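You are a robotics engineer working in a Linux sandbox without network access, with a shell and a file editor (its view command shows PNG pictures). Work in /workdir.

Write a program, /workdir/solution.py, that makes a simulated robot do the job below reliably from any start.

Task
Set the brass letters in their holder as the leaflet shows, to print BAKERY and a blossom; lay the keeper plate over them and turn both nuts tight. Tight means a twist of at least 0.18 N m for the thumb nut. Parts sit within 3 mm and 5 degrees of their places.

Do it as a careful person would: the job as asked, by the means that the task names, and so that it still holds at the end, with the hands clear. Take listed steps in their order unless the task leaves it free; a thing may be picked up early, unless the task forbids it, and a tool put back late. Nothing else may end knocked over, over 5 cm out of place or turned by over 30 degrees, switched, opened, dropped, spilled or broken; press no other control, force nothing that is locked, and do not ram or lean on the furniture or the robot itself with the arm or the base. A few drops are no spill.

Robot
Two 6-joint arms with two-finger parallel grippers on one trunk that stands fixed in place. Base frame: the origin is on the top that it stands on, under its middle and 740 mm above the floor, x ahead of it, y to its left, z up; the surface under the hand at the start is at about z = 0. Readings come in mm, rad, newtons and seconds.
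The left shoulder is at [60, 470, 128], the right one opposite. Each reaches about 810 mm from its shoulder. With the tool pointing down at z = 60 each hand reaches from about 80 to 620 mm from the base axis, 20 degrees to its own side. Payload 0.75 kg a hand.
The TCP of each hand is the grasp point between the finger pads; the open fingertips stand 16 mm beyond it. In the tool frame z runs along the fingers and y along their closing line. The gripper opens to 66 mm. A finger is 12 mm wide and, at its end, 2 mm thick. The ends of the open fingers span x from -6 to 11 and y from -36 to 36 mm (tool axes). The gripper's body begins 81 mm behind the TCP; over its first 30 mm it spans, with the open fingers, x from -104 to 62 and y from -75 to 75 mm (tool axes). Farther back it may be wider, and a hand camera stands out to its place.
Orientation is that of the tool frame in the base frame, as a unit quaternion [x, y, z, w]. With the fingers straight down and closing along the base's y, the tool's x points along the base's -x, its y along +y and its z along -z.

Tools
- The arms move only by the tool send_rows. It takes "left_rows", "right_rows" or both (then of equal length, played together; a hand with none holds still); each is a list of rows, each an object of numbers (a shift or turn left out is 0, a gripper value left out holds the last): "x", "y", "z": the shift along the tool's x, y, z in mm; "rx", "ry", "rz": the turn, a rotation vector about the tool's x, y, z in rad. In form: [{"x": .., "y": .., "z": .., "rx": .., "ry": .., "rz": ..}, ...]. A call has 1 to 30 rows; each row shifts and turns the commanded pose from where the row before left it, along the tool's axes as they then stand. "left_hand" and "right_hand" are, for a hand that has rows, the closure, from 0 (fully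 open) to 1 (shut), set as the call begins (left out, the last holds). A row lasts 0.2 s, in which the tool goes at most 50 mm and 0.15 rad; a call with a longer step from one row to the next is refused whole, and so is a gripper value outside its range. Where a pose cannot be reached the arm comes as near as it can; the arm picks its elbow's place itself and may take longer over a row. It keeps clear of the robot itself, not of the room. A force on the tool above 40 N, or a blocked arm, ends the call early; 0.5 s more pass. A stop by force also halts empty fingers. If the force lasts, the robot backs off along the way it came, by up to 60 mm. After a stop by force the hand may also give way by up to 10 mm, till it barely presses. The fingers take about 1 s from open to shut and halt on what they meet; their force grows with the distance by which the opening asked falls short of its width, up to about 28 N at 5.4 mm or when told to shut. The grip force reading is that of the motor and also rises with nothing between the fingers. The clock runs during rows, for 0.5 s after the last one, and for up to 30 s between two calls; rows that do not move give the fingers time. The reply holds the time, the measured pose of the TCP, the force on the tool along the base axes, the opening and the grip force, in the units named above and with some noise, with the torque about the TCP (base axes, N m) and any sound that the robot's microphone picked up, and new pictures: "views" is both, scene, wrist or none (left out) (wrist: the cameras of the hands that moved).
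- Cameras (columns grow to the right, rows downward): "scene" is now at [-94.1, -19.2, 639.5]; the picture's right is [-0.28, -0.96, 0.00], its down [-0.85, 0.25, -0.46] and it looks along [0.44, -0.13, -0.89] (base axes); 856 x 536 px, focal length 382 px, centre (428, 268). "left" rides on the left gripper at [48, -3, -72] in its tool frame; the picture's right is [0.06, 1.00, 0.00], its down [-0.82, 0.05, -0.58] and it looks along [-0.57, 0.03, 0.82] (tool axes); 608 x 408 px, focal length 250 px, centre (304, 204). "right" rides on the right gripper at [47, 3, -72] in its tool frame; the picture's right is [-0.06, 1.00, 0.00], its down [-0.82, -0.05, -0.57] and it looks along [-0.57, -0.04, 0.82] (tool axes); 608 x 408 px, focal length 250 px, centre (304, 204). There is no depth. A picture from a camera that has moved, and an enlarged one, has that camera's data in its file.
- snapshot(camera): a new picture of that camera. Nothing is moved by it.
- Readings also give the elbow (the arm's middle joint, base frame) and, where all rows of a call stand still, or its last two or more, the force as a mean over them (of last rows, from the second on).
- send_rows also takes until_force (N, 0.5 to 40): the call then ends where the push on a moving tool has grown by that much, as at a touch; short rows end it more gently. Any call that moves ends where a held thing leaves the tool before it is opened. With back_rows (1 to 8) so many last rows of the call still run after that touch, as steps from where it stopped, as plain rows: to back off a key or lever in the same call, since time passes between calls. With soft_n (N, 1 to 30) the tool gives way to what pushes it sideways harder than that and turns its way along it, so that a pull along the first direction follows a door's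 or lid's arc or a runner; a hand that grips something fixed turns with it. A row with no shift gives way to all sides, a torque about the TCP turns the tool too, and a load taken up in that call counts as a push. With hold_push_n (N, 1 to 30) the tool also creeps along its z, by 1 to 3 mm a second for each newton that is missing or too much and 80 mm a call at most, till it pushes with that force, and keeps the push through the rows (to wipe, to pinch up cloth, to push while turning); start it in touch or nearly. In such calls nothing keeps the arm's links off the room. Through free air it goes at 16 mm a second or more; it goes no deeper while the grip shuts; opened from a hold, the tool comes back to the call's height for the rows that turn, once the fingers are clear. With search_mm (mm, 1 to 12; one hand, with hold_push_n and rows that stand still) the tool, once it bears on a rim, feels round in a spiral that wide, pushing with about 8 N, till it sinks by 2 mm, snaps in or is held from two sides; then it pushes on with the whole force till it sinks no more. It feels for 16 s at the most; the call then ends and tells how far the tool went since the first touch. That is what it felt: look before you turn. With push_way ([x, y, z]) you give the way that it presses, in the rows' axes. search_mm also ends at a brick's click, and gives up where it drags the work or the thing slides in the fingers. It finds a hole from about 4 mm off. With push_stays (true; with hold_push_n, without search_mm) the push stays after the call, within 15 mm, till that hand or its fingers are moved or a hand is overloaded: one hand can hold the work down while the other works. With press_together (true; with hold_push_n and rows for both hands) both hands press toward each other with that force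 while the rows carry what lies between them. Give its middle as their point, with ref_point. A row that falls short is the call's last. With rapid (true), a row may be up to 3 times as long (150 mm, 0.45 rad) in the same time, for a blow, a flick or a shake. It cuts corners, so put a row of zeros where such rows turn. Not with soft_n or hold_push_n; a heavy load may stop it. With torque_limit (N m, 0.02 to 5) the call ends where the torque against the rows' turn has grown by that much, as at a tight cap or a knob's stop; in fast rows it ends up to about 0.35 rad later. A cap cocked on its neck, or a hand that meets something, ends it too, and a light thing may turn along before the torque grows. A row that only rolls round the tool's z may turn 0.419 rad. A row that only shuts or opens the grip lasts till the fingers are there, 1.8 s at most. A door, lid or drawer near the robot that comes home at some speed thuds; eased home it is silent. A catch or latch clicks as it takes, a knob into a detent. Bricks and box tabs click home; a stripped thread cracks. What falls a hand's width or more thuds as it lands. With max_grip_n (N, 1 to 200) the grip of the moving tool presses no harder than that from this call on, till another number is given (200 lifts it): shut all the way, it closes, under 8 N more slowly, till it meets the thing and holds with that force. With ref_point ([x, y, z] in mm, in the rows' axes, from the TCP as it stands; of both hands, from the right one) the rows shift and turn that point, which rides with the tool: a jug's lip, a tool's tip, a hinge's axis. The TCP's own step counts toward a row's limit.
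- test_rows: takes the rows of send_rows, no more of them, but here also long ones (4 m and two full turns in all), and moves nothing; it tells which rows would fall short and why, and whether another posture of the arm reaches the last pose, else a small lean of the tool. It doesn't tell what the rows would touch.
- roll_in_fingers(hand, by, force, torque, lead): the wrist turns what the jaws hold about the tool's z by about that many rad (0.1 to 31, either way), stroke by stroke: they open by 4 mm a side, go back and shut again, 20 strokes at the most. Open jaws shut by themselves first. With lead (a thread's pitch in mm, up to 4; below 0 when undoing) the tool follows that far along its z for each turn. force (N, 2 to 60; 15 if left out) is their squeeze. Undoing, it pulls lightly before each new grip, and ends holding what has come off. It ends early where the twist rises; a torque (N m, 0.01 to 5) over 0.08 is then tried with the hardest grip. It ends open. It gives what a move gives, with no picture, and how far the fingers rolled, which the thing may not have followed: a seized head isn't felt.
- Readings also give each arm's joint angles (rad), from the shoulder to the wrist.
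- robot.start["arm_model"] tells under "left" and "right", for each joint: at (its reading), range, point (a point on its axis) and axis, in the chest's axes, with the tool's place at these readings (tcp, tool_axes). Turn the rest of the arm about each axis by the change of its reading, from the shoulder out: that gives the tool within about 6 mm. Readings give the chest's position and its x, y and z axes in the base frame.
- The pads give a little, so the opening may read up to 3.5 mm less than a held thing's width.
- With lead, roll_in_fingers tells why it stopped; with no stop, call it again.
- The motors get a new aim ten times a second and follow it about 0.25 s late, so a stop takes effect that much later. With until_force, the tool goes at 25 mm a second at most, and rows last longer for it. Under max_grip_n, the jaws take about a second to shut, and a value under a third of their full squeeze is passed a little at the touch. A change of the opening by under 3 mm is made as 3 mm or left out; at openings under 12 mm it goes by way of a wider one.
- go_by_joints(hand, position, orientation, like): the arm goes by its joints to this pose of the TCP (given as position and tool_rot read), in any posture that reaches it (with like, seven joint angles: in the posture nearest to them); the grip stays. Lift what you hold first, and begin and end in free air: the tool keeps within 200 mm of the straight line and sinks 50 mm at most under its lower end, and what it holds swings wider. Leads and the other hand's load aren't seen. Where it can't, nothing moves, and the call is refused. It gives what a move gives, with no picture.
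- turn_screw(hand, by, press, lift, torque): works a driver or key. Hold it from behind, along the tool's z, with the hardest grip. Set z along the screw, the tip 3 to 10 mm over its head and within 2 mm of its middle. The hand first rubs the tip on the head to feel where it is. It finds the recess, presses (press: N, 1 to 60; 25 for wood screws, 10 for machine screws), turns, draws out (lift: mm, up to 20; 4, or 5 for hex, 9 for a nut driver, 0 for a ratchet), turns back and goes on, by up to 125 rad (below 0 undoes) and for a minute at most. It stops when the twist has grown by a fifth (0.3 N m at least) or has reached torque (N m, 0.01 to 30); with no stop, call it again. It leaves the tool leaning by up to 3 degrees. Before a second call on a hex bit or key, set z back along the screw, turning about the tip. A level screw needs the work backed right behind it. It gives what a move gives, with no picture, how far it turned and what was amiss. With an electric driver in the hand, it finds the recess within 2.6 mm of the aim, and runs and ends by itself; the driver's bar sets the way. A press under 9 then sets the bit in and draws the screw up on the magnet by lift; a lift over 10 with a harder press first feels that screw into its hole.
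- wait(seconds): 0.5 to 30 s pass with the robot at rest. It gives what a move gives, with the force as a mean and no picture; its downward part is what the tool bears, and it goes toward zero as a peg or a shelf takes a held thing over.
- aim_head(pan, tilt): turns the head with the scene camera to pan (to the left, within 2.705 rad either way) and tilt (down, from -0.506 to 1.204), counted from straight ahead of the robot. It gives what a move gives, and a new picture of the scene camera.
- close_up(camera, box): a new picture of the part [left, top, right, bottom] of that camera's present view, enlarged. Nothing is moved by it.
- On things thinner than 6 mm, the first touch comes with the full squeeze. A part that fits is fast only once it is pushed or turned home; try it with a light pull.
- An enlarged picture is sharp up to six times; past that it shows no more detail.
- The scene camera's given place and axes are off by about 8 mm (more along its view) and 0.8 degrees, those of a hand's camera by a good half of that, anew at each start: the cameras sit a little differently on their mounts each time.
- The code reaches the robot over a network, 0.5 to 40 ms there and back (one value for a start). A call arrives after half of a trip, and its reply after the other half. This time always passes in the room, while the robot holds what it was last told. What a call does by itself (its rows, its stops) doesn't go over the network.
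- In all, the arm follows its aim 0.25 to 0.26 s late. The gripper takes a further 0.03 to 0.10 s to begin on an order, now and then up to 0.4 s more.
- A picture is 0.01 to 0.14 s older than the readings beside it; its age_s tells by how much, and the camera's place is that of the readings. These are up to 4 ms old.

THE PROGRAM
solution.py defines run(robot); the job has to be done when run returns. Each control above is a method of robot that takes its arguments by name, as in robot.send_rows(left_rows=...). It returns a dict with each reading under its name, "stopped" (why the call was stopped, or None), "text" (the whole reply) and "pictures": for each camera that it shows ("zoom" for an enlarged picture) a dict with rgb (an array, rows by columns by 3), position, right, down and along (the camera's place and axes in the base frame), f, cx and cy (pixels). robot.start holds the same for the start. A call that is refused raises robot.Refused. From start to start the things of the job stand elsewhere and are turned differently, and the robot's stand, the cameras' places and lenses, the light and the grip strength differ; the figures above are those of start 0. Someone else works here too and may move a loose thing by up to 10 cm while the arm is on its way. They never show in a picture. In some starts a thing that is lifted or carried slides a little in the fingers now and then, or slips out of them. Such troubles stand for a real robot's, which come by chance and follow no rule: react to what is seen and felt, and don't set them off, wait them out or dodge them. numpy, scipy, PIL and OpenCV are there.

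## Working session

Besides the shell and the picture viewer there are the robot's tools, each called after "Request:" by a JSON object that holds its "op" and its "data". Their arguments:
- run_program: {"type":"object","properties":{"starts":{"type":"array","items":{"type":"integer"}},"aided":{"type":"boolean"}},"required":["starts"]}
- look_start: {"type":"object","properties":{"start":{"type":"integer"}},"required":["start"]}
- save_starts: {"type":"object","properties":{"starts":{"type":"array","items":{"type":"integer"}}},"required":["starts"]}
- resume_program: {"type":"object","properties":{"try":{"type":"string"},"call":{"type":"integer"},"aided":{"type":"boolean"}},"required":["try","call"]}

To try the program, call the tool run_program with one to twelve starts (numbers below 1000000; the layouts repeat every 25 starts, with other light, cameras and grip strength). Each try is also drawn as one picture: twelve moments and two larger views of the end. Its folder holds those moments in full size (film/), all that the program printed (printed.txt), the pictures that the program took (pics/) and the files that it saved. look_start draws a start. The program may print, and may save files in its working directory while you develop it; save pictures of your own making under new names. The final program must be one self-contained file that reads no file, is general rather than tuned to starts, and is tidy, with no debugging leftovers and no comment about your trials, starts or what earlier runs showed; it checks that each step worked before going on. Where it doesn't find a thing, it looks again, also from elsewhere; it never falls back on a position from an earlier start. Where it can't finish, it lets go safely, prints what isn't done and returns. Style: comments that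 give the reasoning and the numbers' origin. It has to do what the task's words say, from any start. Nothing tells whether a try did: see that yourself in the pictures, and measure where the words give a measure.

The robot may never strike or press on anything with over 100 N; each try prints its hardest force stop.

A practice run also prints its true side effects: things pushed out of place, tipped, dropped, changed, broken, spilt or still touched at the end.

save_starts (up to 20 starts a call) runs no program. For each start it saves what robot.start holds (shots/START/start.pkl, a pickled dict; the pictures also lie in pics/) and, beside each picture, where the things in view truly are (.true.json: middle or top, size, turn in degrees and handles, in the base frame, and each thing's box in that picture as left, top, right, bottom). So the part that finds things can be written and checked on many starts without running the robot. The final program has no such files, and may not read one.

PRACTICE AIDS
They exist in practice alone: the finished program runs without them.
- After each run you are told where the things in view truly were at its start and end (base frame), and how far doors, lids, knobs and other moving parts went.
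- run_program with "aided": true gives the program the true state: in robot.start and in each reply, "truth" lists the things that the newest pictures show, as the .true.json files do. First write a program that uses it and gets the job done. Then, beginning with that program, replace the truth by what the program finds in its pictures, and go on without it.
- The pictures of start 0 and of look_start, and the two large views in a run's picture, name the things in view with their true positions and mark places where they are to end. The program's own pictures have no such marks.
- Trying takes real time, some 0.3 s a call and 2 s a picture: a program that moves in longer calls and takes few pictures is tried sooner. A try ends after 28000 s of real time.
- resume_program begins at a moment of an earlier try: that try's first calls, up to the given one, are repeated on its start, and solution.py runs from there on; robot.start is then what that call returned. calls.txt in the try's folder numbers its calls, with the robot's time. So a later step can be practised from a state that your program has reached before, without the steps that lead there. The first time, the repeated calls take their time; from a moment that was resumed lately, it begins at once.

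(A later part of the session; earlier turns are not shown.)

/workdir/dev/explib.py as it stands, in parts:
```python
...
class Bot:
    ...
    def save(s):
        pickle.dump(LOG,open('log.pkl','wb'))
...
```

Request:
{"op": "run_program", "data": {"starts": [0,1,3,4,12,15,16,19], "aided": true}}

```text
start 0: the program ran to its end; ended at 6 s after 16 calls; force stops 0; side effects: none; picture: runs/010_start0/film.png
truly, at the start (base frame, mm): letter b block middle [324.0, 171.0, 12.0], turned 20.0 degrees; letter a block middle [-9.0, -131.0, 12.0], turned 118.0 degrees; letter k block middle [179.0, 214.0, 12.0], turned -90.0 degrees; letter e block middle [277.0, 20.0, 12.0], turned -103.0 degrees; letter r block middle [223.0, -477.0, 12.0], turned 126.0 degrees; letter y block middle [154.0, 119.0, 12.0], turned -99.0 degrees; blossom block middle [201.0, -341.0, 12.0], turned -2.0 degrees; keeper plate middle [255.0, -193.0, 17.0], turned -91.0 degrees; thumb nut middle [101.0, 333.0, 5.0], turned 2.0 degrees; thumb nut middle [288.0, -357.0, 5.0], turned 45.0 degrees; leaflet middle [478.0, -164.0, 133.0], turned -102.0 degrees; keeper rest middle [255.0, -193.0, 7.0], turned -91.0 degrees; type holder middle [160.0, -110.0, 20.0], turned -90.0 degrees; letter p block middle [70.0, 80.0, 12.0], turned -86.0 degrees; letter f block middle [80.0, -380.0, 12.0], turned -85.0 degrees; gold foil reel middle [560.0, -440.0, 50.0], turned 90.0 degrees
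truly, at the end (base frame, mm): letter b block middle [324.0, 171.0, 12.0], turned 20.0 degrees; letter a block middle [-9.0, -131.0, 12.0], turned 118.0 degrees; letter k block middle [179.0, 214.0, 12.0], turned -90.0 degrees; letter e block middle [277.0, 20.0, 12.0], turned -103.0 degrees; letter r block middle [223.0, -477.0, 12.0], turned 126.0 degrees; letter y block middle [154.0, 119.0, 12.0], turned -99.0 degrees; blossom block middle [201.0, -341.0, 12.0], turned -2.0 degrees; keeper plate middle [255.0, -193.0, 17.0], turned -91.0 degrees; thumb nut middle [101.0, 333.0, 5.0], turned 2.0 degrees; thumb nut middle [288.0, -357.0, 5.0], turned 45.0 degrees; cake slice blank right side middle [218.0, 642.0, 1.0], turned to -0.0 degrees (shut 90.0, open 0.0); letter f block middle [80.0, -380.0, 12.0], turned -85.0 degrees; cake slice blank right ear middle [109.0, 610.0, 1.0], turned to -0.0 degrees (shut 107.0, open 0.0); cake slice blank middle [208.0, 700.0, 1.0], turned -90.0 degrees; silver foil reel middle [540.0, -520.0, 30.0], turned 90.0 degrees; gold foil reel middle [560.0, -440.0, 50.0], turned 90.0 degrees
truly, parts that move: cake slice blank right side turns from 90 (shut) to 0 (open) degrees: -0 at the start, -0 to -0 on the way, -0 at the end; cake slice blank right ear turns from 107 (shut) to 0 (open) degrees: -0 at the start, -0 to -0 on the way, -0 at the end

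start 1: the program ran to its end; ended at 6 s after 16 calls; force stops 0; side effects: none; picture: runs/010_start1/film.png
truly, at the start (base frame, mm): letter b block middle [1.0, 225.0, 12.0], turned 58.0 degrees; letter a block middle [2.0, -267.0, 12.0], turned -73.0 degrees; letter k block middle [346.0, -64.0, 12.0], turned 157.0 degrees; letter e block middle [350.0, 97.0, 12.0], turned 94.0 degrees; letter r block middle [164.0, -327.0, 12.0], turned -45.0 degrees; letter y block middle [123.0, 190.0, 12.0], turned 86.0 degrees; blossom block middle [275.0, -308.0, 12.0], turned 35.0 degrees; keeper plate middle [274.0, -88.0, 17.0], turned -81.0 degrees; thumb nut middle [151.0, 353.0, 5.0], turned -163.0 degrees; thumb nut middle [71.0, -137.0, 5.0], turned -128.0 degrees; leaflet middle [508.0, -93.0, 133.0], turned -93.0 degrees; keeper rest middle [274.0, -88.0, 7.0], turned -81.0 degrees; type holder middle [160.0, -110.0, 20.0], turned -90.0 degrees; letter p block middle [70.0, 80.0, 12.0], turned -86.0 degrees; gold foil reel middle [560.0, -440.0, 50.0], turned 90.0 degrees; letter f block middle [80.0, -380.0, 12.0], turned -85.0 degrees
truly, at the end (base frame, mm): letter b block middle [1.0, 225.0, 12.0], turned 58.0 degrees; letter a block middle [2.0, -267.0, 12.0], turned -73.0 degrees; letter k block middle [346.0, -64.0, 12.0], turned 157.0 degrees; letter e block middle [350.0, 97.0, 12.0], turned 94.0 degrees; letter r block middle [164.0, -327.0, 12.0], turned -45.0 degrees; letter y block middle [123.0, 190.0, 12.0], turned 86.0 degrees; blossom block middle [275.0, -308.0, 12.0], turned 35.0 degrees; keeper plate middle [274.0, -88.0, 17.0], turned -81.0 degrees; thumb nut middle [151.0, 353.0, 5.0], turned -163.0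 degrees; thumb nut middle [71.0, -137.0, 5.0], turned -128.0 degrees; cake slice blank right side middle [217.0, 643.0, 1.0], turned to -0.0 degrees (shut 90.0, open 0.0); letter f block middle [80.0, -380.0, 12.0], turned -85.0 degrees; cake slice blank right ear middle [109.0, 610.0, 1.0], turned to -0.0 degrees (shut 107.0, open 0.0); cake slice blank middle [207.0, 700.0, 1.0], turned -90.0 degrees; silver foil reel middle [540.0, -520.0, 30.0], turned 90.0 degrees; gold foil reel middle [560.0, -440.0, 50.0], turned 90.0 degrees
truly, parts that move: cake slice blank right side turns from 90 (shut) to 0 (open) degrees: -0 at the start, -0 to -0 on the way, -0 at the end; cake slice blank right ear turns from 107 (shut) to 0 (open) degrees: -0 at the start, -0 to -0 on the way, -0 at the end

start 3: the program ran to its end; ended at 5 s after 16 calls; force stops 0; side effects: none; picture: runs/010_start3/film.png
truly, at the start (base frame, mm): letter b block middle [119.0, 116.0, 12.0], turned 108.0 degrees; letter a block middle [3.0, -226.0, 12.0], turned 71.0 degrees; letter k block middle [22.0, 157.0, 12.0], turned 43.0 degrees; letter e block middle [-11.0, 82.0, 12.0], turned -155.0 degrees; letter r block middle [327.0, -312.0, 12.0], turned -68.0 degrees; letter y block middle [172.0, 279.0, 12.0], turned -60.0 degrees; blossom block middle [29.0, -117.0, 12.0], turned -109.0 degrees; keeper plate middle [278.0, -21.0, 17.0], turned -74.0 degrees; thumb nut middle [241.0, 178.0, 5.0], turned -80.0 degrees; thumb nut middle [245.0, -207.0, 5.0], turned -68.0 degrees; leaflet middle [490.0, -179.0, 133.0], turned -84.0 degrees; keeper rest middle [278.0, -21.0, 7.0], turned -74.0 degrees; type holder middle [160.0, -110.0, 20.0], turned -90.0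 degrees; letter p block middle [70.0, 80.0, 12.0], turned -86.0 degrees; letter f block middle [80.0, -380.0, 12.0], turned -85.0 degrees; gold foil reel middle [560.0, -440.0, 50.0], turned 90.0 degrees
truly, at the end (base frame, mm): letter b block middle [119.0, 116.0, 12.0], turned 108.0 degrees; letter a block middle [3.0, -226.0, 12.0], turned 71.0 degrees; letter k block middle [22.0, 157.0, 12.0], turned 43.0 degrees; letter e block middle [-11.0, 82.0, 12.0], turned -155.0 degrees; letter r block middle [327.0, -312.0, 12.0], turned -68.0 degrees; letter y block middle [172.0, 279.0, 12.0], turned -60.0 degrees; blossom block middle [29.0, -117.0, 12.0], turned -109.0 degrees; keeper plate middle [278.0, -21.0, 17.0], turned -74.0 degrees; thumb nut middle [241.0, 178.0, 5.0], turned -80.0 degrees; thumb nut middle [245.0, -207.0, 5.0], turned -68.0 degrees; cake slice blank right side middle [217.0, 643.0, 1.0], turned to -0.0 degrees (shut 90.0, open 0.0); letter f block middle [80.0, -380.0, 12.0], turned -85.0 degrees; cake slice blank right ear middle [109.0, 610.0, 1.0], turned to -0.0 degrees (shut 107.0, open 0.0); cake slice blank middle [207.0, 700.0, 1.0], turned -90.0 degrees; silver foil reel middle [540.0, -520.0, 30.0], turned 90.0 degrees; gold foil reel middle [560.0, -440.0, 50.0], turned 90.0 degrees
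truly, parts that move: cake slice blank right side turns from 90 (shut) to 0 (open) degrees: -0 at the start, -0 to -0 on the way, -0 at the end; cake slice blank right ear turns from 107 (shut) to 0 (open) degrees: -0 at the start, -0 to -0 on the way, -0 at the end

start 4: the program ran to its end; ended at 6 s after 16 calls; force stops 0; side effects: none; picture: runs/010_start4/film.png
truly, at the start (base frame, mm): letter b block middle [64.0, 183.0, 12.0], turned 141.0 degrees; letter a block middle [285.0, -376.0, 12.0], turned -165.0 degrees; letter k block middle [6.0, 84.0, 12.0], turned 52.0 degrees; letter e block middle [-66.0, 266.0, 12.0], turned 14.0 degrees; letter r block middle [208.0, -307.0, 12.0], turned 176.0 degrees; letter y block middle [232.0, 182.0, 12.0], turned 156.0 degrees; blossom block middle [46.0, -255.0, 12.0], turned -167.0 degrees; keeper plate middle [225.0, -60.0, 17.0], turned -90.0 degrees; thumb nut middle [187.0, 93.0, 5.0], turned -57.0 degrees; thumb nut middle [285.0, -46.0, 5.0], turned -77.0 degrees; leaflet middle [440.0, -61.0, 133.0], turned -96.0 degrees; keeper rest middle [225.0, -60.0, 7.0], turned -90.0 degrees; gold foil reel middle [510.0, -390.0, 50.0], turned 90.0 degrees; silver foil reel middle [490.0, -470.0, 30.0], turned 90.0 degrees; type holder middle [110.0, -60.0, 20.0], turned -90.0 degrees; letter p block middle [20.0, 130.0, 12.0], turned -86.0 degrees
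truly, at the end (base frame, mm): letter b block middle [64.0, 183.0, 12.0], turned 141.0 degrees; letter a block middle [285.0, -376.0, 12.0], turned -165.0 degrees; letter k block middle [6.0, 84.0, 12.0], turned 52.0 degrees; letter e block middle [-66.0, 266.0, 12.0], turned 14.0 degrees; letter r block middle [208.0, -307.0, 12.0], turned 176.0 degrees; letter y block middle [232.0, 182.0, 12.0], turned 156.0 degrees; blossom block middle [46.0, -255.0, 12.0], turned -167.0 degrees; keeper plate middle [225.0, -60.0, 17.0], turned -90.0 degrees; thumb nut middle [187.0, 93.0, 5.0], turned -57.0 degrees; thumb nut middle [285.0, -46.0, 5.0], turned -77.0 degrees; silver foil reel middle [490.0, -470.0, 30.0], turned 90.0 degrees; gold foil reel middle [510.0, -390.0, 50.0], turned 90.0 degrees; cake slice blank right side middle [167.0, 693.0, 1.0], turned to -0.0 degrees (shut 90.0, open 0.0); letter f block middle [30.0, -330.0, 12.0], turned -85.0 degrees; cake slice blank right ear middle [59.0, 660.0, 1.0], turned to -0.0 degrees (shut 107.0, open 0.0); brown slice lid middle [257.0, -759.0, 16.0], turned -170.0 degrees
truly, parts that move: cake slice blank right side turns from 90 (shut) to 0 (open) degrees: -0 at the start, -0 to -0 on the way, -0 at the end; cake slice blank right ear turns from 107 (shut) to 0 (open) degrees: -0 at the start, -0 to -0 on the way, -0 at the end

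start 12: the program ran to its end; ended at 6 s after 16 calls; force stops 0; side effects: none; picture: runs/010_start12/film.png
truly, at the start (base frame, mm): letter b block middle [223.0, 257.0, 12.0], turned -64.0 degrees; letter a block middle [54.0, -280.0, 12.0], turned 107.0 degrees; letter k block middle [220.0, 135.0, 12.0], turned -65.0 degrees; letter e block middle [135.0, 196.0, 12.0], turned -153.0 degrees; letter r block middle [363.0, -153.0, 12.0], turned 17.0 degrees; letter y block middle [73.0, 355.0, 12.0], turned 146.0 degrees; blossom block middle [299.0, -373.0, 12.0], turned -130.0 degrees; keeper plate middle [265.0, -108.0, 17.0], turned -97.0 degrees; thumb nut middle [136.0, 132.0, 5.0], turned 72.0 degrees; thumb nut middle [202.0, -356.0, 5.0], turned -128.0 degrees; keeper rest middle [265.0, -108.0, 7.0], turned -97.0 degrees; leaflet middle [509.0, -63.0, 133.0], turned -85.0 degrees; type holder middle [160.0, -110.0, 20.0], turned -90.0 degrees; letter p block middle [70.0, 80.0, 12.0], turned -86.0 degrees; letter f block middle [80.0, -380.0, 12.0], turned -85.0 degrees; gold foil reel middle [560.0, -440.0, 50.0], turned 90.0 degrees
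truly, at the end (base frame, mm): letter b block middle [223.0, 257.0, 12.0], turned -64.0 degrees; letter a block middle [54.0, -280.0, 12.0], turned 107.0 degrees; letter k block middle [220.0, 135.0, 12.0], turned -65.0 degrees; letter e block middle [135.0, 196.0, 12.0], turned -153.0 degrees; letter r block middle [363.0, -153.0, 12.0], turned 17.0 degrees; letter y block middle [73.0, 355.0, 12.0], turned 146.0 degrees; blossom block middle [299.0, -373.0, 12.0], turned -130.0 degrees; keeper plate middle [265.0, -108.0, 17.0], turned -97.0 degrees; thumb nut middle [136.0, 132.0, 5.0], turned 72.0 degrees; thumb nut middle [202.0, -356.0, 5.0], turned -128.0 degrees; cake slice blank right side middle [217.0, 643.0, 1.0], turned to -0.0 degrees (shut 90.0, open 0.0); letter f block middle [80.0, -380.0, 12.0], turned -85.0 degrees; cake slice blank right ear middle [109.0, 610.0, 1.0], turned to -0.0 degrees (shut 107.0, open 0.0); cake slice blank middle [207.0, 700.0, 1.0], turned -90.0 degrees; silver foil reel middle [540.0, -520.0, 30.0], turned 90.0 degrees; gold foil reel middle [560.0, -440.0, 50.0], turned 90.0 degrees
truly, parts that move: cake slice blank right side turns from 90 (shut) to 0 (open) degrees: -0 at the start, -0 to -0 on the way, -0 at the end; cake slice blank right ear turns from 107 (shut) to 0 (open) degrees: -0 at the start, -0 to -0 on the way, -0 at the end

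start 15: the program ran to its end; ended at 6 s after 16 calls; force stops 0; side effects: none; picture: runs/010_start15/film.png
truly, at the start (base frame, mm): letter b block middle [221.0, 98.0, 12.0], turned 98.0 degrees; letter a block middle [-62.0, -54.0, 12.0], turned -167.0 degrees; letter k block middle [45.0, 220.0, 12.0], turned -53.0 degrees; letter e block middle [183.0, -14.0, 12.0], turned -163.0 degrees; letter r block middle [209.0, -389.0, 12.0], turned -139.0 degrees; letter y block middle [210.0, 193.0, 12.0], turned 31.0 degrees; blossom block middle [162.0, -246.0, 12.0], turned -56.0 degrees; keeper plate middle [254.0, -46.0, 17.0], turned -89.0 degrees; thumb nut middle [322.0, 153.0, 5.0], turned -37.0 degrees; thumb nut middle [-31.0, -332.0, 5.0], turned -57.0 degrees; leaflet middle [437.0, -118.0, 133.0], turned -96.0 degrees; keeper rest middle [254.0, -46.0, 7.0], turned -89.0 degrees; gold foil reel middle [510.0, -390.0, 50.0], turned 90.0 degrees; silver foil reel middle [490.0, -470.0, 30.0], turned 90.0 degrees; type holder middle [110.0, -60.0, 20.0], turned -90.0 degrees; letter p block middle [20.0, 130.0, 12.0], turned -86.0 degrees
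truly, at the end (base frame, mm): letter b block middle [221.0, 98.0, 12.0], turned 98.0 degrees; letter a block middle [-62.0, -54.0, 12.0], turned -167.0 degrees; letter k block middle [45.0, 220.0, 12.0], turned -53.0 degrees; letter e block middle [183.0, -14.0, 12.0], turned -163.0 degrees; letter r block middle [209.0, -389.0, 12.0], turned -139.0 degrees; letter y block middle [210.0, 193.0, 12.0], turned 31.0 degrees; blossom block middle [162.0, -246.0, 12.0], turned -56.0 degrees; keeper plate middle [254.0, -46.0, 17.0], turned -89.0 degrees; thumb nut middle [322.0, 153.0, 5.0], turned -37.0 degrees; thumb nut middle [-31.0, -332.0, 5.0], turned -57.0 degrees; silver foil reel middle [490.0, -470.0, 30.0], turned 90.0 degrees; gold foil reel middle [510.0, -390.0, 50.0], turned 90.0 degrees; cake slice blank right side middle [168.0, 692.0, 1.0], turned to -0.0 degrees (shut 90.0, open 0.0); letter f block middle [30.0, -330.0, 12.0], turned -85.0 degrees; cake slice blank right ear middle [59.0, 660.0, 1.0], turned to -0.0 degrees (shut 107.0, open 0.0); brown slice lid middle [257.0, -759.0, 16.0], turned -170.0 degrees
truly, parts that move: cake slice blank right side turns from 90 (shut) to 0 (open) degrees: -0 at the start, -0 to -0 on the way, -0 at the end; cake slice blank right ear turns from 107 (shut) to 0 (open) degrees: -0 at the start, -0 to -0 on the way, -0 at the end

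start 16: the program ran to its end; ended at 6 s after 16 calls; force stops 0; side effects: none; picture: runs/010_start16/film.png
truly, at the start (base frame, mm): letter b block middle [44.0, 220.0, 12.0], turned -90.0 degrees; letter a block middle [236.0, -286.0, 12.0], turned 82.0 degrees; letter k block middle [41.0, 120.0, 12.0], turned -59.0 degrees; letter e block middle [98.0, 128.0, 12.0], turned 132.0 degrees; letter r block middle [233.0, -93.0, 12.0], turned 170.0 degrees; letter y block middle [129.0, 79.0, 12.0], turned -108.0 degrees; blossom block middle [234.0, -388.0, 12.0], turned 157.0 degrees; keeper plate middle [317.0, -151.0, 17.0], turned -98.0 degrees; thumb nut middle [281.0, 184.0, 5.0], turned 113.0 degrees; thumb nut middle [215.0, -452.0, 5.0], turned 15.0 degrees; leaflet middle [487.0, -28.0, 133.0], turned -92.0 degrees; keeper rest middle [317.0, -151.0, 7.0], turned -98.0 degrees; type holder middle [160.0, -110.0, 20.0], turned -90.0 degrees; letter p block middle [70.0, 80.0, 12.0], turned -86.0 degrees; gold foil reel middle [560.0, -440.0, 50.0], turned 90.0 degrees; letter f block middle [80.0, -380.0, 12.0], turned -85.0 degrees
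truly, at the end (base frame, mm): letter b block middle [44.0, 220.0, 12.0], turned -90.0 degrees; letter a block middle [236.0, -286.0, 12.0], turned 82.0 degrees; letter k block middle [41.0, 120.0, 12.0], turned -59.0 degrees; letter e block middle [98.0, 128.0, 12.0], turned 132.0 degrees; letter r block middle [233.0, -93.0, 12.0], turned 170.0 degrees; letter y block middle [129.0, 79.0, 12.0], turned -108.0 degrees; blossom block middle [234.0, -388.0, 12.0], turned 157.0 degrees; keeper plate middle [317.0, -151.0, 17.0], turned -98.0 degrees; thumb nut middle [281.0, 184.0, 5.0], turned 113.0 degrees; thumb nut middle [215.0, -452.0, 5.0], turned 15.0 degrees; cake slice blank right side middle [218.0, 642.0, 1.0], turned to -0.0 degrees (shut 90.0, open 0.0); letter f block middle [80.0, -380.0, 12.0], turned -85.0 degrees; cake slice blank right ear middle [109.0, 610.0, 1.0], turned to -0.0 degrees (shut 107.0, open 0.0); cake slice blank middle [208.0, 700.0, 1.0], turned -90.0 degrees; silver foil reel middle [540.0, -520.0, 30.0], turned 90.0 degrees; gold foil reel middle [560.0, -440.0, 50.0], turned 90.0 degrees
truly, parts that move: cake slice blank right side turns from 90 (shut) to 0 (open) degrees: -0 at the start, -0 to -0 on the way, -0 at the end; cake slice blank right ear turns from 107 (shut) to 0 (open) degrees: -0 at the start, -0 to -0 on the way, -0 at the end

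start 19: the program ran to its end; ended at 7 s after 16 calls; force stops 0; side effects: none; picture: runs/010_start19/film.png
truly, at the start (base frame, mm): letter b block middle [253.0, -47.0, 12.0], turned -100.0 degrees; letter a block middle [205.0, -274.0, 12.0], turned 168.0 degrees; letter k block middle [189.0, 154.0, 12.0], turned 7.0 degrees; letter e block middle [53.0, -123.0, 12.0], turned -92.0 degrees; letter r block middle [1.0, -123.0, 12.0], turned -20.0 degrees; letter y block middle [22.0, 145.0, 12.0], turned -156.0 degrees; blossom block middle [422.0, -348.0, 12.0], turned 50.0 degrees; keeper plate middle [276.0, -214.0, 17.0], turned -93.0 degrees; thumb nut middle [185.0, 233.0, 5.0], turned 121.0 degrees; thumb nut middle [218.0, -396.0, 5.0], turned -154.0 degrees; keeper rest middle [276.0, -214.0, 7.0], turned -93.0 degrees; leaflet middle [509.0, -45.0, 133.0], turned -91.0 degrees; type holder middle [160.0, -110.0, 20.0], turned -90.0 degrees; letter p block middle [70.0, 80.0, 12.0], turned -86.0 degrees; letter f block middle [80.0, -380.0, 12.0], turned -85.0 degrees; gold foil reel middle [560.0, -440.0, 50.0], turned 90.0 degrees
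truly, at the end (base frame, mm): letter b block middle [253.0, -47.0, 12.0], turned -100.0 degrees; letter a block middle [205.0, -274.0, 12.0], turned 168.0 degrees; letter k block middle [189.0, 154.0, 12.0], turned 7.0 degrees; letter e block middle [53.0, -123.0, 12.0], turned -92.0 degrees; letter r block middle [1.0, -123.0, 12.0], turned -20.0 degrees; letter y block middle [22.0, 145.0, 12.0], turned -156.0 degrees; blossom block middle [422.0, -348.0, 12.0], turned 50.0 degrees; keeper plate middle [276.0, -214.0, 17.0], turned -93.0 degrees; thumb nut middle [185.0, 233.0, 5.0], turned 121.0 degrees; thumb nut middle [218.0, -396.0, 5.0], turned -154.0 degrees; cake slice blank right side middle [217.0, 643.0, 1.0], turned to -0.0 degrees (shut 90.0, open 0.0); letter f block middle [80.0, -380.0, 12.0], turned -85.0 degrees; cake slice blank right ear middle [109.0, 610.0, 1.0], turned to -0.0 degrees (shut 107.0, open 0.0); cake slice blank middle [207.0, 700.0, 1.0], turned -90.0 degrees; keeper rest middle [276.0, -214.0, 7.0], turned -93.0 degrees; silver foil reel middle [540.0, -520.0, 30.0], turned 90.0 degrees
truly, parts that move: cake slice blank right side turns from 90 (shut) to 0 (open) degrees: -0 at the start, -0 to -0 on the way, -0 at the end; cake slice blank right ear turns from 107 (shut) to 0 (open) degrees: -0 at the start, -0 to -0 on the way, -0 at the end
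```

```bash
cd /workdir; ls runs; df -h . | tail -1; du -sh runs
```

```text
002_start1
004_start5
005_start10
006_start5
007_start10
008_start35
009_start10
010_start0
010_start1
010_start12
010_start15
010_start16
010_start19
010_start3
010_start4
/dev/vda        252G  2.0G   80G   3% /
421M	runs
```

```bash
cd /workdir; cat > /tmp/a.py <<'E'
import pickle,numpy as np,glob,cv2
from PIL import Image
def sheet(t,cols,out):
    t=list(t)+[t[0]*0]*(-len(t)%cols)
    Image.fromarray(np.vstack([np.hstack(t[i:i+cols]) for i in range(0,len(t),cols)])).save(out)
F=[];Z=[]
for f in sorted(glob.glob('runs/010_*/pics.pkl')):
    p=pickle.load(open(f,'rb')); F.append(p['full']['rgb'][:450,60:]); row=[]
    for i,t in enumerate(p['truth']):
        if i in p and t['size'][0]<100: row.append(p[i]['rgb'][268-80:268+80,428-80:428+80])
    Z+=(row+[row[0]*0]*3)[:11]
sheet([F[i] for i in (0,2,3,4,5,7)],2,'pics/m.png'); sheet(Z,11,'pics/m2.png')
E
python3 /tmp/a.py
```

```text
(no output)
```

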